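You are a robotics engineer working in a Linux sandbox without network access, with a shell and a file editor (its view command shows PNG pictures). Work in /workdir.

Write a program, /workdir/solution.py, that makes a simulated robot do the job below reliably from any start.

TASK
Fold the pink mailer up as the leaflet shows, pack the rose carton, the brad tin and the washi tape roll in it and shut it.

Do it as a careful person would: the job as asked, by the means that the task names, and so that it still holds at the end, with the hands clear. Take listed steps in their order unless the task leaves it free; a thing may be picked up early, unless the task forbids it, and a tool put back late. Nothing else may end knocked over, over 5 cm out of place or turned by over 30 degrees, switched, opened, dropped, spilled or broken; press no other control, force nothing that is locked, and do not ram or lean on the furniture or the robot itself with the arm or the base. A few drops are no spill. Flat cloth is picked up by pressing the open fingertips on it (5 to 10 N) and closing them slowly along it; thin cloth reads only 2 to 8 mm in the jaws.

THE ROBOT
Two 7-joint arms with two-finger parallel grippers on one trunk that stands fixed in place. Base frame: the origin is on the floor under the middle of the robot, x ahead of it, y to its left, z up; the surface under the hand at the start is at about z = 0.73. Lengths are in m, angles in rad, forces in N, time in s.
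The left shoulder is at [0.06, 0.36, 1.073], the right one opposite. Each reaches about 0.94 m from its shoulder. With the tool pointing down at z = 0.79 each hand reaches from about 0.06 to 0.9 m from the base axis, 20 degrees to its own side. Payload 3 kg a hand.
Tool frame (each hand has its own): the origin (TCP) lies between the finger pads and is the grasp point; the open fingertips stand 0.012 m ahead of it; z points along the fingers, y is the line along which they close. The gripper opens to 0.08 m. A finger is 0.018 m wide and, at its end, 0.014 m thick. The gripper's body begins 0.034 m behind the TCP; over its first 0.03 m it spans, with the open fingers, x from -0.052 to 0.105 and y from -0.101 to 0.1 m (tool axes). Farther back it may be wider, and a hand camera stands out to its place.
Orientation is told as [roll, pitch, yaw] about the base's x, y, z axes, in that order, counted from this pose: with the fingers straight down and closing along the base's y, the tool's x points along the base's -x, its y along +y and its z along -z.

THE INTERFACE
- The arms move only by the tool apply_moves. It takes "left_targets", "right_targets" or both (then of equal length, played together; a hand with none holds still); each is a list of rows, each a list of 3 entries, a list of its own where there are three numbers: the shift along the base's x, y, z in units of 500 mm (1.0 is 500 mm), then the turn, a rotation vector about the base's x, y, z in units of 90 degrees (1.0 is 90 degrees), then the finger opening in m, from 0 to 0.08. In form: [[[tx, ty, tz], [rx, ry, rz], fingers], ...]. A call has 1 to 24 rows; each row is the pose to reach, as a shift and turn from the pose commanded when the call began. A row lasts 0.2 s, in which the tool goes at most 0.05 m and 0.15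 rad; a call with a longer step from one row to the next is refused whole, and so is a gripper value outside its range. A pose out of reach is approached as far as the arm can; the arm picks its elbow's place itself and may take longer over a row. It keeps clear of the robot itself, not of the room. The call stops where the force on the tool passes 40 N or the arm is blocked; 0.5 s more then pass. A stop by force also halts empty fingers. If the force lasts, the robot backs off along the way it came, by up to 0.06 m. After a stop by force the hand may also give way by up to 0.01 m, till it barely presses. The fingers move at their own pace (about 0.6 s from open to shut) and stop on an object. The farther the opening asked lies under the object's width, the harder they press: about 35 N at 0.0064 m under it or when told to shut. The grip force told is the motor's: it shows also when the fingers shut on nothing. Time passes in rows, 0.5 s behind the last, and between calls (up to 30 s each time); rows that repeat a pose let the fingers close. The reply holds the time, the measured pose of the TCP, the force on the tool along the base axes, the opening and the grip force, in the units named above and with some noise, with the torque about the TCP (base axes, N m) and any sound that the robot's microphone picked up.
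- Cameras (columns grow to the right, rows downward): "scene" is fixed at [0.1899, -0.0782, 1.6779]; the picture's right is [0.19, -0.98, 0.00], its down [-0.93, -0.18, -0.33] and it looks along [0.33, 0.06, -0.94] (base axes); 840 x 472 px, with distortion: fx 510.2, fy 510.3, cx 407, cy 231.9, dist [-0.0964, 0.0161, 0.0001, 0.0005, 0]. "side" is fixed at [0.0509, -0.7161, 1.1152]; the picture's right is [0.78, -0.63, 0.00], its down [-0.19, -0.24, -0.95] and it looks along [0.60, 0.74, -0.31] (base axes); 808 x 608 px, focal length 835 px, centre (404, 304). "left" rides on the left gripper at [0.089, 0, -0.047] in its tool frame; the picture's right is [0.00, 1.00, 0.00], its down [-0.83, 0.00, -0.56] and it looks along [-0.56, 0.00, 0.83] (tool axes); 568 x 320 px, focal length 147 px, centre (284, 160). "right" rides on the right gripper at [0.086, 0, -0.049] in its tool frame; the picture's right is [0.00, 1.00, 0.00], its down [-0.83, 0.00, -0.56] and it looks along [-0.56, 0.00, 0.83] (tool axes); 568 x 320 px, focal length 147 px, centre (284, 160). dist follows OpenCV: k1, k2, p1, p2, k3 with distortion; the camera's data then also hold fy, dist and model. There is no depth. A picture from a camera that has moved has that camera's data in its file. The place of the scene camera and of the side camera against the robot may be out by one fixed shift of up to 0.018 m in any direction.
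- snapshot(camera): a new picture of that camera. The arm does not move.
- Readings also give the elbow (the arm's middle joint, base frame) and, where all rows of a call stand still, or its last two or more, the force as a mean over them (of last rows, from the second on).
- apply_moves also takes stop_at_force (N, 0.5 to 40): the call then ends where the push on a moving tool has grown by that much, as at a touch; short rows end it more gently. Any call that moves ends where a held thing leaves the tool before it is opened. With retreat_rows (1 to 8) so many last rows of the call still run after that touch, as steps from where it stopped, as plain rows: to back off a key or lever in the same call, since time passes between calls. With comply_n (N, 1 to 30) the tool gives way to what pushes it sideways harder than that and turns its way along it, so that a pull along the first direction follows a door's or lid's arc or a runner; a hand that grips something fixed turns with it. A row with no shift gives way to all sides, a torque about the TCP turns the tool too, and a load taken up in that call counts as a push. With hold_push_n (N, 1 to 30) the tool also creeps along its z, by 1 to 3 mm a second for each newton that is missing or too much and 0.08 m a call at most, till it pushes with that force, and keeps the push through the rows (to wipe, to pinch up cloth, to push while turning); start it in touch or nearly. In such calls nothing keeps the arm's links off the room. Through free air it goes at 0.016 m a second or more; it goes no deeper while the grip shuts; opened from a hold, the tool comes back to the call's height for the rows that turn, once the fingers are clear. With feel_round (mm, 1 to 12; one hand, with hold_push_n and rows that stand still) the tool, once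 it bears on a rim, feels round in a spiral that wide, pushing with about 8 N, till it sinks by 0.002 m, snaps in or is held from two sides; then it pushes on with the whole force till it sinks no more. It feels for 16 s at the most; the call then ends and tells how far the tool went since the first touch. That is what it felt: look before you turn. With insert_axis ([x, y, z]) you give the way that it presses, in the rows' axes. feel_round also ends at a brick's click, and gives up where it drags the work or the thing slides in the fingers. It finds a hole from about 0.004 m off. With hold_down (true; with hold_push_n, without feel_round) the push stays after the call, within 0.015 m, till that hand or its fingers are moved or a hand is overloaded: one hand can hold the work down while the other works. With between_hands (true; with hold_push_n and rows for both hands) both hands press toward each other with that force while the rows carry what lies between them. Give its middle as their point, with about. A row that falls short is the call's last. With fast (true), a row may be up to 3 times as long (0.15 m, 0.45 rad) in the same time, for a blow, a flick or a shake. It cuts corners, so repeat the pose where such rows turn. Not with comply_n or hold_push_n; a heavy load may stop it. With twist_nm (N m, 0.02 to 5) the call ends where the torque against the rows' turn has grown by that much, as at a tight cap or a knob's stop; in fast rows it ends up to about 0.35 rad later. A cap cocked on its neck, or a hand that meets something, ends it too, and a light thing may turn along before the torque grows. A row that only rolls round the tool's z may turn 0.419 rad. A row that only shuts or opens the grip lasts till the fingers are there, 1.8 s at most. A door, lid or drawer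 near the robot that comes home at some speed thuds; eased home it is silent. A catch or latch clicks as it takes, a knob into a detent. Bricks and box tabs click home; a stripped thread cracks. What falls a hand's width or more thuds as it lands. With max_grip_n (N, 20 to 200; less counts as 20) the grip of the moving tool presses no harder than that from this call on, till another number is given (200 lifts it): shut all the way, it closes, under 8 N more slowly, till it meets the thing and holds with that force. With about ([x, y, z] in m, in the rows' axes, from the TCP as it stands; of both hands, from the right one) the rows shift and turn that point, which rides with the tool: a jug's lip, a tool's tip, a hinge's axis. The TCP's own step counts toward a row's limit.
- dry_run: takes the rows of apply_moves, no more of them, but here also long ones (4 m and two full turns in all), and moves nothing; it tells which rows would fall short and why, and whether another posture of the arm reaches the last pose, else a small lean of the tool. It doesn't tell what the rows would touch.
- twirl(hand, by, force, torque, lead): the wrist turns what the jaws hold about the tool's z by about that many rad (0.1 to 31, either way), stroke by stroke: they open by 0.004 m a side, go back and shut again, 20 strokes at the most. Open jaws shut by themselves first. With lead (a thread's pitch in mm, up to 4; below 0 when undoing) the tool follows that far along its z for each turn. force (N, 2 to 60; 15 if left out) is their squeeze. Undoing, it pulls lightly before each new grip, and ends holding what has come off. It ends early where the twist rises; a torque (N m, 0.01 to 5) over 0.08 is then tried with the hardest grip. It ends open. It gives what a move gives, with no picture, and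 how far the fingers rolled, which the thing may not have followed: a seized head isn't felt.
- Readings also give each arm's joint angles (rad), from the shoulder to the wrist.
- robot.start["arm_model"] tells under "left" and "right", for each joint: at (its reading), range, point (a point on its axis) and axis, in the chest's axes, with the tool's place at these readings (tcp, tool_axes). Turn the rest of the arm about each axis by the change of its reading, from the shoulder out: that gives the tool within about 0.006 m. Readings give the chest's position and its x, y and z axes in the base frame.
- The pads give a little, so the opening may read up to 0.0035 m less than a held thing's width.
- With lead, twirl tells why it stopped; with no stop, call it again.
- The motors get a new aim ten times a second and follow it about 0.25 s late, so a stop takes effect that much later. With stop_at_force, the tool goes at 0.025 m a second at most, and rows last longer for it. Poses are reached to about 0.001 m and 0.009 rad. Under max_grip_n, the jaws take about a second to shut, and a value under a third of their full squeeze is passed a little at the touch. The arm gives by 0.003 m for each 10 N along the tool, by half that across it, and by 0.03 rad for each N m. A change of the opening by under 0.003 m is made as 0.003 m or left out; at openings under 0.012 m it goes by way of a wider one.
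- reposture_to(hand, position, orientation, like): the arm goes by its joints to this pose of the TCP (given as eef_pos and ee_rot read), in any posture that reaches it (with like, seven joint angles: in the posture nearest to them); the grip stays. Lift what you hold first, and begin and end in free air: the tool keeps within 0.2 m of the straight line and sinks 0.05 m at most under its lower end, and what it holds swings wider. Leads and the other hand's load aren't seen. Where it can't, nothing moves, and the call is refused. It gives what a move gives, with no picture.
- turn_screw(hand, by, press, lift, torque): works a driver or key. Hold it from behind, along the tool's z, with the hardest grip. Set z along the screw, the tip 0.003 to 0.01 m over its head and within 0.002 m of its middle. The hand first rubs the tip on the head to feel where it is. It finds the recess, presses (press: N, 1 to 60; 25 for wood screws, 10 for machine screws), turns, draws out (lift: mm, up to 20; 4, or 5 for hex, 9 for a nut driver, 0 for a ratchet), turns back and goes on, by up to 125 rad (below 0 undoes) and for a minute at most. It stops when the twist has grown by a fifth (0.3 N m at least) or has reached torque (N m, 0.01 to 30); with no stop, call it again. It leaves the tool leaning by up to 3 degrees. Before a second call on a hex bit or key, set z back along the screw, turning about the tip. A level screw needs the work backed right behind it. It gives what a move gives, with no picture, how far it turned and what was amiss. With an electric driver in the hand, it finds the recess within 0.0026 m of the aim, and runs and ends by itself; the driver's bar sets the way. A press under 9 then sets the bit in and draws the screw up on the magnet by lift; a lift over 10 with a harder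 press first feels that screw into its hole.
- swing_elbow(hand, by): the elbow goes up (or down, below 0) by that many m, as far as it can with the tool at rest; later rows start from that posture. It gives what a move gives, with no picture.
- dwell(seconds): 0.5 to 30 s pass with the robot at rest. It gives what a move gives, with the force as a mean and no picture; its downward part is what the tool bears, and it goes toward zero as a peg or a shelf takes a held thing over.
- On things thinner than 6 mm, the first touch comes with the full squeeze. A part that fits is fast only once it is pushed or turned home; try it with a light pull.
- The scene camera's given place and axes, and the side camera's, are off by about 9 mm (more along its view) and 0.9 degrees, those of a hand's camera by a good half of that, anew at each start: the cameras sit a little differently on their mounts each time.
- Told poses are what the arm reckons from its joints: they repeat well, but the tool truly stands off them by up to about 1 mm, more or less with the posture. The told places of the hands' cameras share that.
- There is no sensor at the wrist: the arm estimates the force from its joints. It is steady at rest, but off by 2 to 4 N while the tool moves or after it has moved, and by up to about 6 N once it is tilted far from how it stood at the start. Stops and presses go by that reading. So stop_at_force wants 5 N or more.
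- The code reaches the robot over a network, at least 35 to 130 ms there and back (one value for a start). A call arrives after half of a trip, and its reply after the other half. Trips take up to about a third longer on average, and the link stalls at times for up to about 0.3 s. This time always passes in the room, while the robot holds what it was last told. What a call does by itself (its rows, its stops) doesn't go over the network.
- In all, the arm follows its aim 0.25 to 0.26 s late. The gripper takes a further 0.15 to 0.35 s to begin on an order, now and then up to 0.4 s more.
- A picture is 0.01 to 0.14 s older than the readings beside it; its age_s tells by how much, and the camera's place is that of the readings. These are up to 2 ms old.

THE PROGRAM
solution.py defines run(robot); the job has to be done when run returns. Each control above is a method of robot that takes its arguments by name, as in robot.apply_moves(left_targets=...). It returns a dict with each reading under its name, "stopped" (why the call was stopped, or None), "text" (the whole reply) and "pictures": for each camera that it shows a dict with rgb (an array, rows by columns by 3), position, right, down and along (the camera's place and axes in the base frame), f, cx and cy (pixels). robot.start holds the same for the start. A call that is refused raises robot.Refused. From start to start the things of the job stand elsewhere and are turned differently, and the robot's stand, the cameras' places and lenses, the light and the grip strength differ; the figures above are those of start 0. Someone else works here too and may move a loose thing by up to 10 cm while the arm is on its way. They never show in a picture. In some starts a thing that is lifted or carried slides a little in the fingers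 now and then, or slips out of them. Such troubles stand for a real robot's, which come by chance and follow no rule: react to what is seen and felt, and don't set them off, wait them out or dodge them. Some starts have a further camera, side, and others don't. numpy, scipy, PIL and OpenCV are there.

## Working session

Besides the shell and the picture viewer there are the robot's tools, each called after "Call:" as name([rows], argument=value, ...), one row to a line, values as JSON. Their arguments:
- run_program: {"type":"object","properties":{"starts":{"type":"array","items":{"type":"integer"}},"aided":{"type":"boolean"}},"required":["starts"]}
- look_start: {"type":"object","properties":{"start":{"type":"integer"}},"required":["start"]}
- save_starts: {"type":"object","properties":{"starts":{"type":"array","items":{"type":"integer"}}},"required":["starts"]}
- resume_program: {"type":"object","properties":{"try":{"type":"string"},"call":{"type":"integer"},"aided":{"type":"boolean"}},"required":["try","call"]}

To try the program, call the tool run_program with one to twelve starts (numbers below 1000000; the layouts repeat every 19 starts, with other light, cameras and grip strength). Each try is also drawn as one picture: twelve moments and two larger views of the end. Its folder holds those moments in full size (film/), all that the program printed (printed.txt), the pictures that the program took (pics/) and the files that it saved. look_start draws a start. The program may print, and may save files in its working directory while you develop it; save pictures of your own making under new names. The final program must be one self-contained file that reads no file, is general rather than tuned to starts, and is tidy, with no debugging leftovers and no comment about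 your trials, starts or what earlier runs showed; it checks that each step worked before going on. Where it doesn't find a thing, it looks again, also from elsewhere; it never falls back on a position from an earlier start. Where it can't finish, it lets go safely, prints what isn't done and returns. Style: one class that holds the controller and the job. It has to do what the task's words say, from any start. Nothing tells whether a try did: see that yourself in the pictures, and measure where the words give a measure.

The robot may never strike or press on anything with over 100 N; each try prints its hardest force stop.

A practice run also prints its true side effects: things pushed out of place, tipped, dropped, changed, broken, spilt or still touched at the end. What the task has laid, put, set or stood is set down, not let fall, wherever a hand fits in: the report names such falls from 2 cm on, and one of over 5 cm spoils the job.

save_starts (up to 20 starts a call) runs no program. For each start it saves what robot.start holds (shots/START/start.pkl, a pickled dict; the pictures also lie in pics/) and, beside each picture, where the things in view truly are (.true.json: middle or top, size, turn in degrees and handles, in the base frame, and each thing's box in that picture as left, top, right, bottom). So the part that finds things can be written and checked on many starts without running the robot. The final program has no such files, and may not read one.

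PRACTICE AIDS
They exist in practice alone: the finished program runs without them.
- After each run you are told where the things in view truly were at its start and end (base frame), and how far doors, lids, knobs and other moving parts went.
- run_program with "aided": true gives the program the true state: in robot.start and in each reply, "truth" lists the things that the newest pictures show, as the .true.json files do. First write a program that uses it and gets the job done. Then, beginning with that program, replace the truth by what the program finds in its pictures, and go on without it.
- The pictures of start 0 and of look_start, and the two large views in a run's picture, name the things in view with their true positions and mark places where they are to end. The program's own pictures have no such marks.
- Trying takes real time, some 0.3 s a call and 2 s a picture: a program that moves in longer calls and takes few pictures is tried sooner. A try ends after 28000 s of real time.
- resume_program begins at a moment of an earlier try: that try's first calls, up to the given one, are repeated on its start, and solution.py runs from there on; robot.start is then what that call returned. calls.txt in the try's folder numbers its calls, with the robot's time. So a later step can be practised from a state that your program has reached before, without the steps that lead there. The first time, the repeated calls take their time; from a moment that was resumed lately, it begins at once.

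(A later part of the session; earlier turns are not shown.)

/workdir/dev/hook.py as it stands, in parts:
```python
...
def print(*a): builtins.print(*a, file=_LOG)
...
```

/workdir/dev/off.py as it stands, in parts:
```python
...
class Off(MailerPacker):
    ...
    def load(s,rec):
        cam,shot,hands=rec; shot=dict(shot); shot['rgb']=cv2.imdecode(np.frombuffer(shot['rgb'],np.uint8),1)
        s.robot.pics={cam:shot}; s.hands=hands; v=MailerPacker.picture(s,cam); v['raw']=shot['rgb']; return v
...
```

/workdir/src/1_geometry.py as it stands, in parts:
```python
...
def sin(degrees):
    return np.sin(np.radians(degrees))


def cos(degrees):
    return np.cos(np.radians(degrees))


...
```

Call:
run_program(starts=[126,173,176,178,180,182], aided=true)

```text
start 126: the program ran to its end; ended at 308 s after 186 calls; force stops 0; side effects: none; picture: runs/081_start126/film.png
truly, at the start (base frame, m): pink mailer middle [0.421, -0.175, 0.731], turned -114.0 degrees; rose carton middle [0.578, 0.179, 0.746], turned -94.0 degrees; pink mailer inside top [0.425, -0.177, 0.733], turned -114.0 degrees; brad tin middle [0.489, 0.194, 0.746], turned -100.0 degrees; washi tape roll middle [0.401, 0.209, 0.746], turned -100.0 degrees; pink mailer back wall middle [0.493, -0.207, 0.731], turned to -0.0 degrees (shut 90.0, open 0.0); pink mailer left back ear middle [0.532, -0.112, 0.731], turned to 0.0 degrees (shut 90.0, open 0.0); pink mailer lid middle [0.563, -0.237, 0.731], turned to -0.0 degrees (shut 90.0, open 0.0); pink mailer left lid wing middle [0.6, -0.154, 0.731], turned to 0.0 degrees (shut 90.0, open 0.0); pink mailer left outer wall middle [0.465, -0.074, 0.731], turned to -0.0 degrees (shut 90.0, open 0.0); pink mailer right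 back ear middle [0.45, -0.3, 0.731], turned to 0.0 degrees (shut 90.0, open 0.0); pink mailer left wall top middle [0.477, -0.047, 0.731], turned to -0.0 degrees (shut 90.0, open 0.0); pink mailer right lid wing middle [0.527, -0.321, 0.731], turned to 0.0 degrees (shut 90.0, open 0.0); pink mailer tuck flap middle [0.629, -0.266, 0.731], turned to -0.0 degrees (shut 90.0, open 0.0); pink mailer right outer wall middle [0.377, -0.276, 0.731], turned to -0.0 degrees (shut 90.0, open 0.0); pink mailer left inner wall middle [0.489, -0.02, 0.731], turned to -0.0 degrees (shut 90.0, open 0.0)
truly, at the end (base frame, m): pink mailer middle [0.421, -0.176, 0.731], turned -114.0 degrees; rose carton middle [0.442, -0.12, 0.744], turned -170.0 degrees; pink mailer inside top [0.425, -0.177, 0.733], turned -114.0 degrees; brad tin middle [0.489, 0.194, 0.746], turned -100.0 degrees; washi tape roll middle [0.401, 0.209, 0.746], turned -100.0 degrees; pink mailer back wall middle [0.493, -0.207, 0.732], turned to 0.0 degrees (shut 90.0, open 0.0); pink mailer left outer wall middle [0.466, -0.075, 0.732], turned to 0.1 degrees (shut 90.0, open 0.0); pink mailer front wall middle [0.35, -0.144, 0.732], turned to 0.0 degrees (shut 90.0, open 0.0); pink mailer left back ear middle [0.533, -0.113, 0.732], turned to 0.0 degrees (shut 90.0, open 0.0); pink mailer left wall top middle [0.477, -0.047, 0.732], turned to 0.0 degrees (shut 90.0, open 0.0); pink mailer left front ear middle [0.392, -0.051, 0.732], turned to 0.0 degrees (shut 90.0, open 0.0); pink mailer left inner wall middle [0.489, -0.021, 0.732], turned to -0.0 degrees (shut 90.0, open 0.0); pink mailer right outer wall middle [0.377, -0.276, 0.732], turned to 0.0 degrees (shut 90.0, open 0.0); pink mailer lid middle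 [0.563, -0.238, 0.732], turned to -0.0 degrees (shut 90.0, open 0.0); pink mailer right back ear middle [0.451, -0.3, 0.732], turned to 0.0 degrees (shut 90.0, open 0.0); pink mailer left lid wing middle [0.6, -0.154, 0.732], turned to 0.0 degrees (shut 90.0, open 0.0)
truly, parts that move: pink mailer back wall turns from 90 (shut) to 0 (open) degrees: -0 at the start, -0 to -0 on the way, 0 at the end; pink mailer left back ear turns from 90 (shut) to 0 (open) degrees: 0 at the start, 0 to 0 on the way, 0 at the end; pink mailer lid turns from 90 (shut) to 0 (open) degrees: -0 at the start, -0 to -0 on the way, -0 at the end; pink mailer left lid wing turns from 90 (shut) to 0 (open) degrees: 0 at the start, 0 to 0 on the way, 0 at the end; pink mailer left outer wall turns from 90 (shut) to 0 (open) degrees: -0 at the start, -0 to 0.1 on the way, 0.1 at the end; pink mailer right back ear turns from 90 (shut) to 0 (open) degrees: 0 at the start, 0 to 0 on the way, 0 at the end; pink mailer left wall top turns from 90 (shut) to 0 (open) degrees: -0 at the start, -0 to -0 on the way, 0 at the end; pink mailer right lid wing turns from 90 (shut) to 0 (open) degrees: 0 at the start, 0 to 0 on the way, 0 at the end
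The mailer is folded, packed and shut.

start 173: the program ran to its end; ended at 51 s after 33 calls; force stops 0; side effects: swap roses was dropped, not set down; rose carton was let fall 8 cm into its place; picture: runs/081_start173/film.png
truly, at the start (base frame, m): pink mailer middle [0.393, -0.012, 0.731], turned -97.0 degrees; rose carton middle [0.567, 0.254, 0.746], turned -95.0 degrees; pink mailer inside top [0.397, -0.012, 0.733], turned -97.0 degrees; brad tin middle [0.479, 0.271, 0.746], turned -101.0 degrees; washi tape roll middle [0.39, 0.288, 0.746], turned -101.0 degrees; small project board middle [0.479, 0.271, 0.733], turned -101.0 degrees; pink mailer back wall middle [0.47, -0.021, 0.731], turned to -0.0 degrees (shut 90.0, open 0.0); pink mailer lid middle [0.546, -0.031, 0.731], turned to -0.0 degrees (shut 90.0, open 0.0); pink mailer right back ear middle [0.456, -0.123, 0.731], turned to 0.0 degrees (shut 90.0, open 0.0); pink mailer right lid wing middle [0.535, -0.121, 0.731], turned to 0.0 degrees (shut 90.0, open 0.0); pink mailer right outer wall middle [0.379, -0.121, 0.731], turned to -0.0 degrees (shut 90.0, open 0.0); pink mailer left back ear middle [0.481, 0.08, 0.731], turned to 0.0 degrees (shut 90.0, open 0.0); pink mailer left lid wing middle [0.558, 0.059, 0.731], turned to 0.0 degrees (shut 90.0, open 0.0); pink mailer tuck flap middle [0.618, -0.04, 0.731], turned to -0.0 degrees (shut 90.0, open 0.0); pink mailer right wall top middle [0.375, -0.15, 0.731], turned to -0.0 degrees (shut 90.0, open 0.0); pink mailer left outer wall middle [0.406, 0.098, 0.731], turned to -0.0 degrees (shut 90.0, open 0.0)
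truly, at the end (base frame, m): pink mailer middle [0.393, -0.012, 0.731], turned -97.0 degrees; rose carton middle [0.595, 0.256, 0.746], turned -84.0 degrees; pink mailer inside top [0.397, -0.012, 0.733], turned -97.0 degrees; brad tin middle [0.479, 0.271, 0.746], turned -101.0 degrees; washi tape roll middle [0.39, 0.288, 0.746], turned -101.0 degrees; small project board middle [0.479, 0.271, 0.733], turned -101.0 degrees; pink mailer left lid wing middle [0.558, 0.059, 0.731], turned to 0.0 degrees (shut 90.0, open 0.0); mailer leaflet middle [0.796, 0.096, 0.863], turned -99.0 degrees; pink mailer left back ear middle [0.481, 0.08, 0.731], turned to 0.0 degrees (shut 90.0, open 0.0); pink mailer left inner wall middle [0.414, 0.156, 0.731], turned to -0.0 degrees (shut 90.0, open 0.0); pink mailer left wall top middle [0.41, 0.127, 0.731], turned to -0.0 degrees (shut 90.0, open 0.0); pink mailer right lid wing middle [0.535, -0.121, 0.731], turned to 0.0 degrees (shut 90.0, open 0.0); pink mailer right back ear middle [0.456, -0.123, 0.731], turned to 0.0 degrees (shut 90.0, open 0.0); pink mailer left outer wall middle [0.406, 0.098, 0.731], turned to -0.0 degrees (shut 90.0, open 0.0); pink mailer right wall top middle [0.375, -0.15, 0.731], turned to -0.0 degrees (shut 90.0, open 0.0); pink mailer right inner wall middle [0.372, -0.179, 0.731], turned to -0.0 degrees (shut 90.0, open 0.0)
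truly, parts that move: pink mailer back wall turns from 90 (shut) to 0 (open) degrees: -0 at the start, -0 to -0 on the way, -0 at the end; pink mailer lid turns from 90 (shut) to 0 (open) degrees: -0 at the start, -0 to -0 on the way, -0 at the end; pink mailer right back ear turns from 90 (shut) to 0 (open) degrees: 0 at the start, 0 to 0 on the way, 0 at the end; pink mailer right lid wing turns from 90 (shut) to 0 (open) degrees: 0 at the start, 0 to 0 on the way, 0 at the end; pink mailer right outer wall turns from 90 (shut) to 0 (open) degrees: -0 at the start, -0 to -0 on the way, -0 at the end; pink mailer left back ear turns from 90 (shut) to 0 (open) degrees: 0 at the start, 0 to 0 on the way, 0 at the end; pink mailer left lid wing turns from 90 (shut) to 0 (open) degrees: 0 at the start, 0 to 0 on the way, 0 at the end; pink mailer tuck flap turns from 90 (shut) to 0 (open) degrees: -0 at the start, -0 to -0 on the way, -0 at the end
Not done: stopped in row 13 (left hand): the arm was blocked; the commanded pose is now the measured one

start 176: the program ran to its end; ended at 145 s after 93 calls; force stops 0; side effects: swap roses broken; rose carton was let fall 5 cm into its place; picture: runs/081_start176/film.png
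truly, at the start (base frame, m): pink mailer middle [0.463, -0.127, 0.731], turned -36.0 degrees; rose carton middle [0.62, 0.23, 0.746], turned -84.0 degrees; pink mailer inside top [0.465, -0.124, 0.733], turned -36.0 degrees; brad tin middle [0.53, 0.23, 0.746], turned -90.0 degrees; washi tape roll middle [0.44, 0.231, 0.746], turned -90.0 degrees; small project board middle [0.53, 0.23, 0.733], turned -90.0 degrees; pink mailer right outer wall middle [0.552, -0.192, 0.731], turned to -0.0 degrees (shut 90.0, open 0.0); pink mailer back wall middle [0.509, -0.064, 0.731], turned to -0.0 degrees (shut 90.0, open 0.0); pink mailer front wall middle [0.417, -0.19, 0.731], turned to 0.0 degrees (shut 90.0, open 0.0); pink mailer right wall top middle [0.576, -0.21, 0.731], turned to -0.0 degrees (shut 90.0, open 0.0); pink mailer right back ear middle [0.591, -0.126, 0.731], turned to 0.0 degrees (shut 90.0, open 0.0); pink mailer right front ear middle [0.5, -0.249, 0.731], turned to -0.0 degrees (shut 90.0, open 0.0); pink mailer right inner wall middle [0.599, -0.227, 0.731], turned to -0.0 degrees (shut 90.0, open 0.0); pink mailer left outer wall middle [0.374, -0.062, 0.731], turned to -0.0 degrees (shut 90.0, open 0.0); pink mailer lid middle [0.554, -0.002, 0.731], turned to -0.0 degrees (shut 90.0, open 0.0); pink mailer right lid wing middle [0.628, -0.056, 0.731], turned to 0.0 degrees (shut 90.0, open 0.0)
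truly, at the end (base frame, m): pink mailer middle [0.463, -0.127, 0.732], turned -36.0 degrees; rose carton middle [0.443, -0.12, 0.744], turned 88.0 degrees; pink mailer inside top [0.465, -0.124, 0.733], turned -36.0 degrees; brad tin middle [0.526, 0.169, 0.746], turned -124.0 degrees; washi tape roll middle [0.44, 0.231, 0.746], turned -90.0 degrees; pink mailer right wall top middle [0.576, -0.21, 0.732], turned to -0.0 degrees (shut 90.0, open 0.0); pink mailer back wall middle [0.509, -0.064, 0.732], turned to -0.0 degrees (shut 90.0, open 0.0); pink mailer right outer wall middle [0.551, -0.192, 0.732], turned to 0.0 degrees (shut 90.0, open 0.0); pink mailer right inner wall middle [0.599, -0.227, 0.732], turned to -0.0 degrees (shut 90.0, open 0.0); pink mailer right front ear middle [0.5, -0.249, 0.732], turned to 0.0 degrees (shut 90.0, open 0.0); pink mailer front wall middle [0.417, -0.19, 0.731], turned to 0.0 degrees (shut 90.0, open 0.0); pink mailer right back ear middle [0.591, -0.126, 0.732], turned to 0.0 degrees (shut 90.0, open 0.0); pink mailer left outer wall middle [0.374, -0.062, 0.732], turned to 0.0 degrees (shut 90.0, open 0.0); pink mailer left back ear middle [0.426, -0.005, 0.732], turned to 0.0 degrees (shut 90.0, open 0.0); pink mailer lid middle [0.554, -0.002, 0.732], turned to -0.0 degrees (shut 90.0, open 0.0); pink mailer left front ear middle [0.335, -0.128, 0.732], turned to 0.0 degrees (shut 90.0, open 0.0)
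truly, parts that move: pink mailer right outer wall turns from 90 (shut) to 0 (open) degrees: -0 at the start, -0 to -0 on the way, 0 at the end; pink mailer back wall turns from 90 (shut) to 0 (open) degrees: -0 at the start, -0 to -0 on the way, -0 at the end; pink mailer front wall turns from 90 (shut) to 0 (open) degrees: 0 at the start, 0 to 0 on the way, 0 at the end; pink mailer right wall top turns from 90 (shut) to 0 (open) degrees: -0 at the start, -0 to -0 on the way, -0 at the end; pink mailer right back ear turns from 90 (shut) to 0 (open) degrees: 0 at the start, 0 to 0 on the way, 0 at the end; pink mailer right front ear turns from 90 (shut) to 0 (open) degrees: -0 at the start, -0 to -0 on the way, 0 at the end; pink mailer right inner wall turns from 90 (shut) to 0 (open) degrees: -0 at the start, -0 to -0 on the way, -0 at the end; pink mailer left outer wall turns from 90 (shut) to 0 (open) degrees: -0 at the start, -0 to -0 on the way, 0 at the end
Not done: an arm fell short of its aim

start 178: the program ran to its end; ended at 145 s after 93 calls; force stops 0; side effects: none; picture: runs/081_start178/film.png
truly, at the start (base frame, m): pink mailer middle [0.542, -0.197, 0.731], turned -74.0 degrees; rose carton middle [0.576, 0.264, 0.746], turned 51.0 degrees; pink mailer inside top [0.545, -0.196, 0.733], turned -74.0 degrees; brad tin middle [0.64, 0.201, 0.746], turned 45.0 degrees; washi tape roll middle [0.704, 0.137, 0.746], turned 45.0 degrees; pink mailer front wall middle [0.467, -0.219, 0.731], turned to 0.0 degrees (shut 90.0, open 0.0); small project board middle [0.64, 0.201, 0.733], turned 45.0 degrees; pink mailer right front ear middle [0.496, -0.317, 0.731], turned to -0.0 degrees (shut 90.0, open 0.0); pink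 mailer right outer wall middle [0.572, -0.303, 0.731], turned to -0.0 degrees (shut 90.0, open 0.0); pink mailer right wall top middle [0.58, -0.331, 0.731], turned to -0.0 degrees (shut 90.0, open 0.0); pink mailer left front ear middle [0.44, -0.12, 0.731], turned to -0.0 degrees (shut 90.0, open 0.0); pink mailer right inner wall middle [0.588, -0.359, 0.731], turned to -0.0 degrees (shut 90.0, open 0.0); pink mailer back wall middle [0.617, -0.175, 0.731], turned to -0.0 degrees (shut 90.0, open 0.0); pink mailer right back ear middle [0.644, -0.274, 0.731], turned to 0.0 degrees (shut 90.0, open 0.0); pink mailer left outer wall middle [0.511, -0.091, 0.731], turned to -0.0 degrees (shut 90.0, open 0.0); pink mailer left wall top middle [0.503, -0.063, 0.731], turned to -0.0 degrees (shut 90.0, open 0.0)
truly, at the end (base frame, m): pink mailer middle [0.542, -0.197, 0.731], turned -74.0 degrees; rose carton middle [0.538, -0.116, 0.753], turned 93.0 degrees; pink mailer inside top [0.545, -0.196, 0.733], turned -74.0 degrees; brad tin middle [0.64, 0.201, 0.746], turned 45.0 degrees; washi tape roll middle [0.704, 0.137, 0.746], turned 45.0 degrees; pink mailer left back ear middle [0.587, -0.078, 0.732], turned to 0.0 degrees (shut 90.0, open 0.0); pink mailer left outer wall middle [0.511, -0.091, 0.731], turned to 0.0 degrees (shut 90.0, open 0.0); pink mailer back wall middle [0.617, -0.175, 0.732], turned to 0.0 degrees (shut 90.0, open 0.0); pink mailer left wall top middle [0.503, -0.063, 0.731], turned to 0.0 degrees (shut 90.0, open 0.0); pink mailer left lid wing middle [0.665, -0.067, 0.732], turned to 0.0 degrees (shut 90.0, open 0.0); pink mailer left inner wall middle [0.495, -0.035, 0.731], turned to 0.0 degrees (shut 90.0, open 0.0); pink mailer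 lid middle [0.69, -0.154, 0.732], turned to -0.0 degrees (shut 90.0, open 0.0); pink mailer left front ear middle [0.44, -0.12, 0.731], turned to 0.0 degrees (shut 90.0, open 0.0); pink mailer front wall middle [0.467, -0.219, 0.732], turned to 0.0 degrees (shut 90.0, open 0.0); pink mailer right back ear middle [0.644, -0.274, 0.732], turned to 0.0 degrees (shut 90.0, open 0.0); pink mailer tuck flap middle [0.76, -0.134, 0.731], turned to 0.0 degrees (shut 90.0, open 0.0)
truly, parts that move: pink mailer front wall turns from 90 (shut) to 0 (open) degrees: 0 at the start, 0 to 0 on the way, 0 at the end; pink mailer right front ear turns from 90 (shut) to 0 (open) degrees: -0 at the start, -0 to -0 on the way, -0 at the end; pink mailer right outer wall turns from 90 (shut) to 0 (open) degrees: -0 at the start, -0 to -0 on the way, -0 at the end; pink mailer right wall top turns from 90 (shut) to 0 (open) degrees: -0 at the start, -0 to -0 on the way, 0 at the end; pink mailer left front ear turns from 90 (shut) to 0 (open) degrees: -0 at the start, -0 to -0 on the way, 0 at the end; pink mailer right inner wall turns from 90 (shut) to 0 (open) degrees: -0 at the start, -0 to -0 on the way, 0 at the end; pink mailer back wall turns from 90 (shut) to 0 (open) degrees: -0 at the start, -0 to -0 on the way, 0 at the end; pink mailer right back ear turns from 90 (shut) to 0 (open) degrees: 0 at the start, 0 to 0 on the way, 0 at the end
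Not done: an arm fell short of its aim

start 180: the program ran to its end; ended at 237 s after 149 calls; force stops 0; side effects: none; picture: runs/081_start180/film.png
truly, at the start (base frame, m): pink mailer middle [0.523, -0.247, 0.731], turned -114.0 degrees; rose carton middle [0.543, 0.024, 0.746], turned -174.0 degrees; pink mailer inside top [0.527, -0.249, 0.733], turned -114.0 degrees; brad tin middle [0.544, 0.114, 0.746], turned 180.0 degrees; washi tape roll middle [0.544, 0.204, 0.746], turned 180.0 degrees; pink mailer front wall middle [0.452, -0.215, 0.731], turned to 0.0 degrees (shut 90.0, open 0.0); small project board middle [0.544, 0.114, 0.733], turned 180.0 degrees; pink mailer back wall middle [0.595, -0.279, 0.731], turned to -0.0 degrees (shut 90.0, open 0.0); pink mailer left front ear middle [0.495, -0.122, 0.731], turned to -0.0 degrees (shut 90.0, open 0.0); pink mailer left outer wall middle [0.568, -0.147, 0.731], turned to -0.0 degrees (shut 90.0, open 0.0); pink mailer right front ear middle [0.412, -0.309, 0.731], turned to -0.0 degrees (shut 90.0, open 0.0); pink mailer right outer wall middle [0.478, -0.347, 0.731], turned to -0.0 degrees (shut 90.0, open 0.0); pink mailer left wall top middle [0.58, -0.119, 0.731], turned to -0.0 degrees (shut 90.0, open 0.0); pink mailer right wall top middle [0.466, -0.375, 0.731], turned to -0.0 degrees (shut 90.0, open 0.0); pink mailer left back ear middle [0.635, -0.185, 0.731], turned to 0.0 degrees (shut 90.0, open 0.0); pink mailer right back ear middle [0.551, -0.372, 0.731], turned to 0.0 degrees (shut 90.0, open 0.0)
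truly, at the end (base frame, m): pink mailer middle [0.523, -0.247, 0.732], turned -114.0 degrees; rose carton middle [0.523, -0.118, 0.76], turned 154.0 degrees; pink mailer inside top [0.527, -0.248, 0.733], turned -114.0 degrees; brad tin middle [0.544, 0.114, 0.746], turned 180.0 degrees; washi tape roll middle [0.544, 0.204, 0.746], turned 180.0 degrees; pink mailer left wall top middle [0.58, -0.119, 0.732], turned to 0.0 degrees (shut 90.0, open 0.0); pink mailer left outer wall middle [0.568, -0.146, 0.732], turned to -0.0 degrees (shut 90.0, open 0.0); pink mailer left inner wall middle [0.592, -0.093, 0.732], turned to 0.0 degrees (shut 90.0, open 0.0); pink mailer left front ear middle [0.495, -0.122, 0.732], turned to -0.0 degrees (shut 90.0, open 0.0); pink mailer left back ear middle [0.635, -0.185, 0.732], turned to 0.0 degrees (shut 90.0, open 0.0); pink mailer front wall middle [0.452, -0.215, 0.732], turned to -0.0 degrees (shut 90.0, open 0.0); pink mailer back wall middle [0.595, -0.279, 0.732], turned to 0.0 degrees (shut 90.0, open 0.0); pink mailer left lid wing middle [0.702, -0.227, 0.732], turned to 0.0 degrees (shut 90.0, open 0.0); pink mailer right lid wing middle [0.628, -0.393, 0.732], turned to 0.0 degrees (shut 90.0, open 0.0); pink mailer right back ear middle [0.552, -0.371, 0.732], turned to 0.0 degrees (shut 90.0, open 0.0); pink mailer lid middle [0.664, -0.31, 0.732], turned to 0.0 degrees (shut 90.0, open 0.0)
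truly, parts that move: pink mailer front wall turns from 90 (shut) to 0 (open) degrees: 0 at the start, 0 to 0 on the way, -0 at the end; pink mailer back wall turns from 90 (shut) to 0 (open) degrees: -0 at the start, -0 to -0 on the way, 0 at the end; pink mailer left front ear turns from 90 (shut) to 0 (open) degrees: -0 at the start, -0 to -0 on the way, -0 at the end; pink mailer left outer wall turns from 90 (shut) to 0 (open) degrees: -0 at the start, -0 to -0 on the way, -0 at the end; pink mailer right front ear turns from 90 (shut) to 0 (open) degrees: -0 at the start, -0 to -0 on the way, 0 at the end; pink mailer right outer wall turns from 90 (shut) to 0 (open) degrees: -0 at the start, -0 to -0 on the way, 0 at the end; pink mailer left wall top turns from 90 (shut) to 0 (open) degrees: -0 at the start, -0 to -0 on the way, 0 at the end; pink mailer right wall top turns from 90 (shut) to 0 (open) degrees: -0 at the start, -0 to -0 on the way, -0 at the end
Not done: an arm fell short of its aim

start 182: the program ran to its end; ended at 306 s after 188 calls; force stops 1, the hardest at 90 N; side effects: none; picture: runs/081_start182/film.png
truly, at the start (base frame, m): pink mailer middle [0.486, -0.184, 0.731], turned 154.0 degrees; rose carton middle [0.538, 0.083, 0.746], turned -136.0 degrees; pink mailer inside top [0.484, -0.188, 0.733], turned 154.0 degrees; brad tin middle [0.483, 0.154, 0.746], turned -142.0 degrees; washi tape roll middle [0.428, 0.226, 0.746], turned -142.0 degrees; pink mailer left back ear middle [0.545, -0.298, 0.731], turned to 0.0 degrees (shut 90.0, open 0.0); pink mailer left inner wall middle [0.638, -0.257, 0.731], turned to -0.0 degrees (shut 90.0, open 0.0); pink mailer left wall top middle [0.612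, -0.245, 0.731], turned to -0.0 degrees (shut 90.0, open 0.0); pink mailer left lid wing middle [0.501, -0.364, 0.731], turned to 0.0 degrees (shut 90.0, open 0.0); pink mailer left outer wall middle [0.585, -0.232, 0.731], turned to -0.0 degrees (shut 90.0, open 0.0); pink mailer back wall middle [0.452, -0.255, 0.731], turned to -0.0 degrees (shut 90.0, open 0.0); pink mailer lid middle [0.419, -0.324, 0.731], turned to -0.0 degrees (shut 90.0, open 0.0); pink mailer left front ear middle [0.611, -0.16, 0.731], turned to -0.0 degrees (shut 90.0, open 0.0); small project board middle [0.483, 0.154, 0.733], turned -142.0 degrees; pink mailer tuck flap middle [0.388, -0.389, 0.731], turned to -0.0 degrees (shut 90.0, open 0.0); pink mailer front wall middle [0.52, -0.114, 0.731], turned to 0.0 degrees (shut 90.0, open 0.0)
truly, at the end (base frame, m): pink mailer middle [0.487, -0.184, 0.731], turned 154.0 degrees; rose carton middle [0.483, -0.133, 0.743], turned 80.0 degrees; pink mailer inside top [0.485, -0.188, 0.733], turned 154.0 degrees; brad tin middle [0.483, 0.154, 0.746], turned -142.0 degrees; washi tape roll middle [0.428, 0.226, 0.746], turned -142.0 degrees; pink mailer front wall middle [0.52, -0.114, 0.732], turned to 0.0 degrees (shut 90.0, open 0.0); pink mailer back wall middle [0.453, -0.255, 0.732], turned to 0.0 degrees (shut 90.0, open 0.0); pink mailer right outer wall middle [0.388, -0.137, 0.732], turned to 0.1 degrees (shut 90.0, open 0.0); pink mailer right front ear middle [0.428, -0.071, 0.732], turned to 0.0 degrees (shut 90.0, open 0.0); pink mailer left outer wall middle [0.586, -0.232, 0.732], turned to 0.0 degrees (shut 90.0, open 0.0); pink mailer right wall top middle [0.361, -0.124, 0.732], turned to -0.0 degrees (shut 90.0,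 open 0.0); pink mailer left front ear middle [0.612, -0.16, 0.732], turned to 0.0 degrees (shut 90.0, open 0.0); pink mailer right back ear middle [0.361, -0.209, 0.732], turned to 0.0 degrees (shut 90.0, open 0.0); pink mailer left back ear middle [0.545, -0.298, 0.732], turned to 0.0 degrees (shut 90.0, open 0.0); pink mailer left wall top middle [0.613, -0.245, 0.732], turned to -0.0 degrees (shut 90.0, open 0.0); pink mailer right inner wall middle [0.335, -0.111, 0.732], turned to -0.0 degrees (shut 90.0, open 0.0)
truly, parts that move: pink mailer left back ear turns from 90 (shut) to 0 (open) degrees: 0 at the start, 0 to 0 on the way, 0 at the end; pink mailer left inner wall turns from 90 (shut) to 0 (open) degrees: -0 at the start, -0 to -0 on the way, -0 at the end; pink mailer left wall top turns from 90 (shut) to 0 (open) degrees: -0 at the start, -0 to -0 on the way, -0 at the end; pink mailer left lid wing turns from 90 (shut) to 0 (open) degrees: 0 at the start, 0 to 0 on the way, 0 at the end; pink mailer left outer wall turns from 90 (shut) to 0 (open) degrees: -0 at the start, -0 to -0 on the way, 0 at the end; pink mailer back wall turns from 90 (shut) to 0 (open) degrees: -0 at the start, -0 to -0 on the way, 0 at the end; pink mailer lid turns from 90 (shut) to 0 (open) degrees: -0 at the start, -0 to -0 on the way, -0 at the end; pink mailer left front ear turns from 90 (shut) to 0 (open) degrees: -0 at the start, -0 to -0 on the way, 0 at the end
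The mailer is folded, packed and shut.
```

```bash
cd /workdir; for d in runs/081_*; do echo "## $d"; grep -v "spot \|^found\|changed by as much" $d/log.txt | cut -c1-210; done
```

```text
## runs/081_start126
stood [573.  175.1 100. ] [54, 20.5] #37 [573. 177. -80.  26.  90.]
turned -64 #48 [573. 176. -64.  26.  90.]
after lay_flat dropped=[572.8 173.2 115. ] #66 [566. 171. -65.  16.   0.]
after lay_flat dropped=None #74 [566. 171. -65.  16.   0.]
   #82 LIMIT left j7 0.01 [<module>:75 _work:1814]
   #83 LIMIT left j7 0.01 [<module>:75 _work:1815]
stood [ 427.  -121.5   90. ] [54, 20.5] #93 [ 427. -120.  -88.   23.   90.]
   #99 LIMIT left j7 0.01 [<module>:75 _work:1827]
   #100 LIMIT left j7 0.07 [_work:1827 lower:284]
turned -28 #104 [ 427. -122.  -26.   23.   90.]
after lay_flat dropped=[ 427.  -121.9  155. ] #122 [ 425. -127.  -25.   13.    0.]
after lay_flat dropped=None #130 [ 425. -127.  -25.   13.    0.]
stood [ 428.5 -120.    95. ] [40, 20.5] #149 [ 429. -120.  122.   30.   90.]
turned -80 #160 [ 429. -120.  117.   30.   90.]
after lay_flat dropped=[ 430.  -120.6  100. ] #178 [ 442. -120. -170.   14.  180.]
after lay_flat dropped=None #186 [ 442. -120. -170.   14.  180.]
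The mailer is folded, packed and shut.
## runs/081_start173
   #29 STOP stopped in row 13 (left hand): the arm was blocked; the commanded pose is now the measured one [<module>:75 _work:1819]
Not done: stopped in row 13 (left hand): the arm was blocked; the commanded pose is now the measured one
## runs/081_start176
stood [615.1 224.2 110. ] [54, 20.5] #37 [615. 226. -70.  26.  90.]
   #43 LIMIT left j7 0.01 [<module>:75 _work:1827]
   #44 LIMIT left j7 0.02 [_work:1827 lower:284]
   #45 LIMIT left j7 0.01 [_work:1827 release:1348]
   #46 LIMIT left j7 0.01 [_work:1827 release:1349]
turned 49 #48 [614. 226.  49.  26.  90.]
   #60 heard: crack
after lay_flat dropped=[614.5 222.5  50. ] #66 [620. 219.  50.  16.   0.]
after lay_flat dropped=None #74 [620. 219.  50.  16.   0.]
Not done: an arm fell short of its aim
## runs/081_start178
stood [572.4 261.8  90. ] [54, 20.5] #37 [572. 263.  91.  26.  90.]
turned -68 #48 [571. 261. 113.  26.  90.]
after lay_flat dropped=[572.7 259.9 115. ] #66 [580. 263. 114.  16. 180.]
after lay_flat dropped=None #74 [580. 263. 114.  16. 180.]
   #82 LIMIT left j7 0.11 [<module>:75 _work:1814]
   #83 LIMIT left j7 0.11 [<module>:75 _work:1815]
Not done: an arm fell short of its aim
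## runs/081_start180
stood [537.9  22.6 100. ] [54, 20.5] #37 [537.  24. -79.  26.  90.]
   #43 LIMIT left j7 0.01 [<module>:75 _work:1827]
   #44 LIMIT left j7 0.06 [_work:1827 lower:284]
turned -20 #48 [538.  22. -20.  26.  90.]
after lay_flat dropped=[538.4  21.7 160. ] #66 [536.  13. -20.  16.   0.]
after lay_flat dropped=None #74 [536.  13. -20.  16.   0.]
stood [ 518.1 -123.   115. ] [54, 20.5] #94 [ 517. -123.  118.   23.   90.]
   #100 LIMIT left j7 0.00 [<module>:75 _work:1827]
   #101 LIMIT left j7 0.01 [_work:1827 lower:284]
   #102 LIMIT left j7 0.01 [_work:1827 release:1348]
   #103 LIMIT left j7 0.00 [_work:1827 release:1349]
turned 49 #105 [ 518. -123. -158.   23.   90.]
after lay_flat dropped=[ 518.4 -122.2   20. ] #123 [ 521. -129. -159.   14.    0.]
after lay_flat dropped=None #131 [ 521. -129. -159.   14.    0.]
   #139 LIMIT left j7 0.07 [<module>:75 _work:1814]
   #140 LIMIT left j7 0.07 [<module>:75 _work:1815]
Not done: an arm fell short of its aim
## runs/081_start182
   #9 LIMIT right j4 0.11 [find_blank:1770 find_blank:679]
stood [534.9  79.1 115. ] [54, 20.5] #37 [534.  80. -64.  26.  90.]
turned -83 #48 [535.  79. -83.  26.  90.]
after lay_flat dropped=[534.2  77.5  95. ] #66 [542.  78. -85.  16. 180.]
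after lay_flat dropped=None #74 [542.  78. -85.  16. 180.]
stood [ 480.8 -123.   110. ] [54, 20.5] #93 [ 480. -122.  -68.   23.   90.]
   #99 LIMIT left j7 0.01 [<module>:75 _work:1827]
   #100 LIMIT left j7 0.01 [_work:1827 lower:284]
   #101 LIMIT left j7 0.00 [_work:1827 release:1348]
   #102 LIMIT left j7 0.00 [_work:1827 release:1349]
turned 49 #104 [ 481. -121.   21.   23.   90.]
While an arm fell short of its aim
   #120 STOP stopped in row 2 (left hand): the force on the tool passed its limit at 90 N (the readings are from after the stop); the commanded pose is now the mea [_work:1833 let_go:1599]
after lay_flat dropped=[ 481.2 -122.    20. ] #124 [ 483. -127.   20.   13.  180.]
after lay_flat dropped=None #132 [ 483. -127.   20.   14.  180.]
   #138 LIMIT left j7 0.08 [<module>:75 _work:1813 swing_to:343]
   #139 LIMIT left j7 0.09 [_work:1813 swing_to:354]
   #140 LIMIT left j7 0.01 [<module>:75 _work:1814]
   #141 LIMIT left j7 0.01 [<module>:75 _work:1815]
   #142 LIMIT left j7 0.11 [<module>:75 _work:1816]
stood [ 485.3 -121.5  110. ] [40, 20.5] #151 [ 485. -120.  142.   30.   90.]
turned -190 #162 [ 485. -120.   67.   30.   90.]
after lay_flat dropped=[ 485.6 -121.4  170. ] #180 [ 483. -133.   80.   13.    0.]
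after lay_flat dropped=None #188 [ 483. -133.   80.   13.    0.]
The mailer is folded, packed and shut.
```

```bash
cd /workdir && sed -n 48,66p runs/081_start176/calls.txt; echo; sed -n 104,124p runs/081_start182/calls.txt; ls runs/081_start176/pics | grep png | tr '\n' ' '; echo; ls runs/081_start182/pics | grep png | tr '\n' ' '; ls runs/081_start176 runs/081_start176/film; sed -n 1595,1601p runs/081_start182/solution.py
```

```text
48 69.9 s snapshot
49 75.5 s reposture_to
50 76.8 s apply_moves
51 76.8 s snapshot
52 84.6 s reposture_to
53 85.4 s apply_moves
54 85.4 s snapshot
55 88.3 s reposture_to
56 89.5 s apply_moves
57 89.6 s snapshot
58 90.6 s apply_moves
59 93.0 s apply_moves
60 94.9 s apply_moves
61 97.0 s apply_moves
62 98.5 s apply_moves
63 101.1 s apply_moves
64 103.1 s apply_moves
65 103.1 s snapshot
66 103.2 s snapshot

104 169.9 s snapshot
105 175.1 s reposture_to
106 176.4 s apply_moves
107 176.5 s snapshot
108 184.1 s reposture_to
109 184.9 s apply_moves
110 185.1 s snapshot
111 187.2 s reposture_to
112 188.5 s apply_moves
113 188.7 s snapshot
114 189.7 s apply_moves
115 192.3 s apply_moves
116 194.1 s apply_moves
117 196.3 s apply_moves
118 197.6 s apply_moves
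119 199.6 s apply_moves
120 200.5 s apply_moves
121 201.3 s apply_moves
122 203.8 s apply_moves
123 203.9 s snapshot
124 204.0 s snapshot
000_left.png 000_right.png 000_scene.png 000_side.png 008_left.png 009_right.png 010_scene.png 012_left.png 013_right.png 016_left.png 017_right.png 019_left.png 020_right.png 021_scene.png 024_left.png 025_left.png 027_scene.png 042_left.png 043_left.png 045_scene.png 058_left.png 059_scene.png 063_left.png 067_left.png 070_left.png 081_left.png 082_scene.png 085_left.png 089_left.png 090_left.png 091_scene.png 094_left.png 095_left.png 096_scene.png 
000_left.png 000_right.png 000_scene.png 000_side.png 008_left.png 009_right.png 010_scene.png 012_left.png 013_right.png 016_left.png 017_right.png 019_left.png 020_right.png 021_scene.png 024_left.png 025_left.png 027_scene.png 042_left.png 043_left.png 045_scene.png 057_left.png 058_scene.png 061_left.png 065_left.png 069_left.png 079_left.png 080_scene.png 083_left.png 087_left.png 088_left.png 089_scene.png 092_left.png 093_left.png 094_scene.png 109_left.png 110_left.png 111_scene.png 123_left.png 124_scene.png 127_left.png 131_left.png 134_left.png 145_left.png 146_scene.png 149_left.png 153_left.png 154_left.png 155_scene.png 158_left.png 159_left.png 160_scene.png 173_left.png 174_left.png 176_scene.png 187_left.png 188_scene.png 191_left.png 194_left.png 198_left.png 206_left.png 207_scene.png 210_left.png 213_left.png 214_left.png 215_scene.png runs/081_start176:
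calls.txt
film
film.png
find_0018.pkl
log.txt
pics
printed.txt
solution.py
spot_0023.pkl
spot_0079.pkl

runs/081_start176/film:
00_0s.png
01_12s.png
02_21s.png
03_31s.png
04_52s.png
05_58s.png
06_70s.png
07_85s.png
08_103s.png
09_116s.png
10_126s.png
11_145s.png
        self.holder, self.pressing, self.laden = None, None, False
        for hand in sorted(HANDS, key=lambda hand: hand == self.anchor):
            pose = drawn_back(self.measured(hand), 3)[:2] + (min(self.measured(hand)[2] + 36, 80),)
            with suppress(RuntimeError):
                self.move({hand: jaws(pose, self.aim[hand][2])}, leeway=100)
                self.move({hand: [pose] * 4 + [drawn_back(pose, 50)]}, step=10, leeway=100, max_grip_n=200)
```

View /workdir/runs/081_start176/film.png

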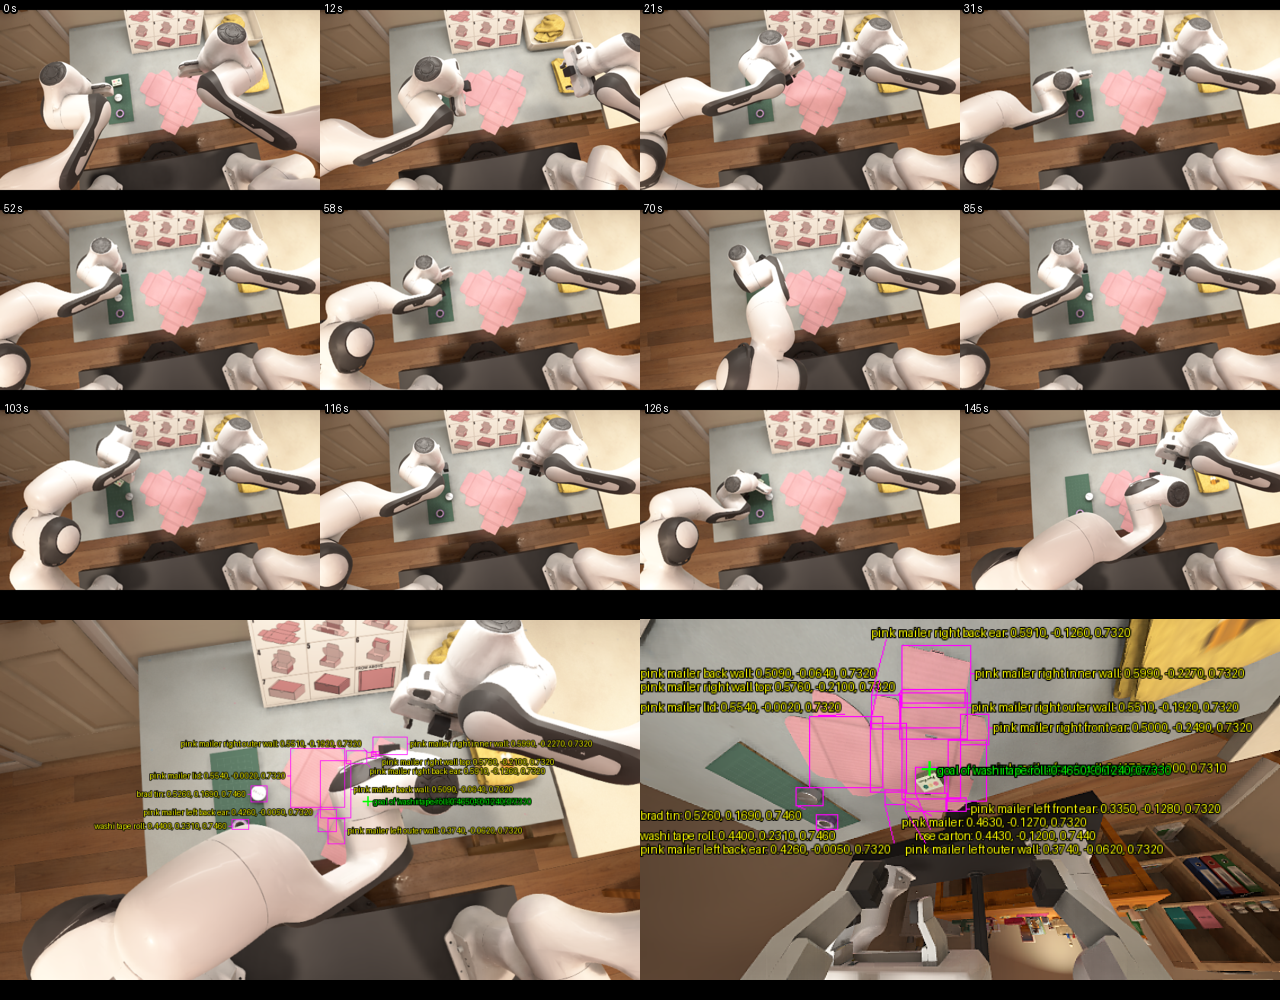

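```bash
cd /workdir && grep -l "crack" runs/*/log.txt runs/*/printed.txt; ls runs/081_start182/film; python3 - <<'E'
from PIL import Image, ImageDraw
import json,glob,numpy as np
cases=[('126',572.8,173.2,115),('126',427,-121.9,155),('126',430,-120.6,100),('176',614.5,222.5,50),('178',572.7,259.9,115),('180',538.4,21.7,160),('180',518.4,-122.2,20),('182',534.2,77.5,95),('182',481.2,-122,20),('182',485.6,-121.4,170)]
res=[0,0,180,0,180,0,0,180,180,0]
W=Image.new('RGB',(1600,900))
wrap=lambda d,p:(d+p/2)%p-p/2
for i,(s,x,y,yaw) in enumerate(cases):
    a=np.radians(-90+wrap(yaw+90+53,180)-53); R=np.array([[np.cos(a),-np.sin(a),0],[np.sin(a),np.cos(a),0],[0,0,1]])
    eye=R@[0,-89,147]+[x,y,730]
    f=min(glob.glob('runs/081_start%s/pics/*_left.json'%s),key=lambda f:np.linalg.norm(np.array(json.load(open(f))['position'])*1000-eye))
    c=json.load(open(f)); im=Image.open(f[:-4]+'png').convert('RGB'); A=np.array([c['right'],c['down'],c['along']])
    P=np.array([(u,-10.25,z) for u in np.linspace(-12,15,10) for z in np.linspace(15,33,7)])@R.T+[x,y,730]
    l=(P/1000-c['position'])@A.T; uv=l[:,:2]/l[:,2:]*c['f']+[c['cx'],c['cy']]
    px=np.log(np.asarray(im,float)[uv[:,1].astype(int),uv[:,0].astype(int)]+8)
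    print(s,f[-14:],res[i],(px[:,0]-px[:,1]).mean().round(2),(px[:,2]-px[:,1]).mean().round(2),np.exp(px.mean(0)).round(),px.std(0).round(2))
    m=uv.mean(0); t=im.crop((int(m[0]-50),int(m[1]-50),int(m[0]+50),int(m[1]+50))).resize((320,320),Image.LANCZOS); d=ImageDraw.Draw(t)
    for u,v in uv[[0,6,-1,-7]]: d.ellipse([(u-int(m[0]-50))*3.2-2,(v-int(m[1]-50))*3.2-2,(u-int(m[0]-50))*3.2+2,(v-int(m[1]-50))*3.2+2],fill='red')
    W.paste(t,(i%5*320,i//5*320))
W.paste(Image.open('runs/081_start182/pics/146_scene.png').resize((460,260)),(0,640))
W.paste(Image.open('runs/081_start182/pics/145_left.png').resize((460,260)),(470,640))
W.paste(Image.open('runs/081_start182/pics/124_scene.png').resize((460,260)),(940,640))
W.save('/tmp/w.png')
E
```

```text
runs/081_start176/log.txt
00_0s.png
01_20s.png
02_35s.png
03_56s.png
04_86s.png
05_106s.png
06_137s.png
07_168s.png
08_204s.png
09_233s.png
10_264s.png
11_306s.png
126 /070_left.json 0 -0.01 -0.35 [71. 72. 51.] [0.12 0.11 0.11]
126 /135_left.json 0 0.21 -0.13 [150. 122. 107.] [0.24 0.23 0.22]
126 /197_left.json 180 0.15 -0.32 [110.  95.  68.] [0.07 0.07 0.07]
176 /070_left.json 0 0.03 -0.26 [61. 59. 46.] [0.38 0.38 0.45]
178 /067_left.json 180 -0.05 -0.34 [73. 77. 55.] [0.05 0.05 0.05]
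180 /068_left.json 0 -0.05 -0.27 [65. 68. 52.] [0.4  0.31 0.39]
180 /135_left.json 0 0.16 -0.17 [102.  87.  73.] [0.17 0.19 0.17]
182 /069_left.json 180 -0.02 -0.36 [81. 82. 58.] [0.04 0.04 0.04]
182 /134_left.json 180 0.06 -0.32 [99. 93. 68.] [0.04 0.06 0.05]
182 /198_left.json 0 0.18 -0.17 [158. 132. 112.] [0.14 0.17 0.18]
```

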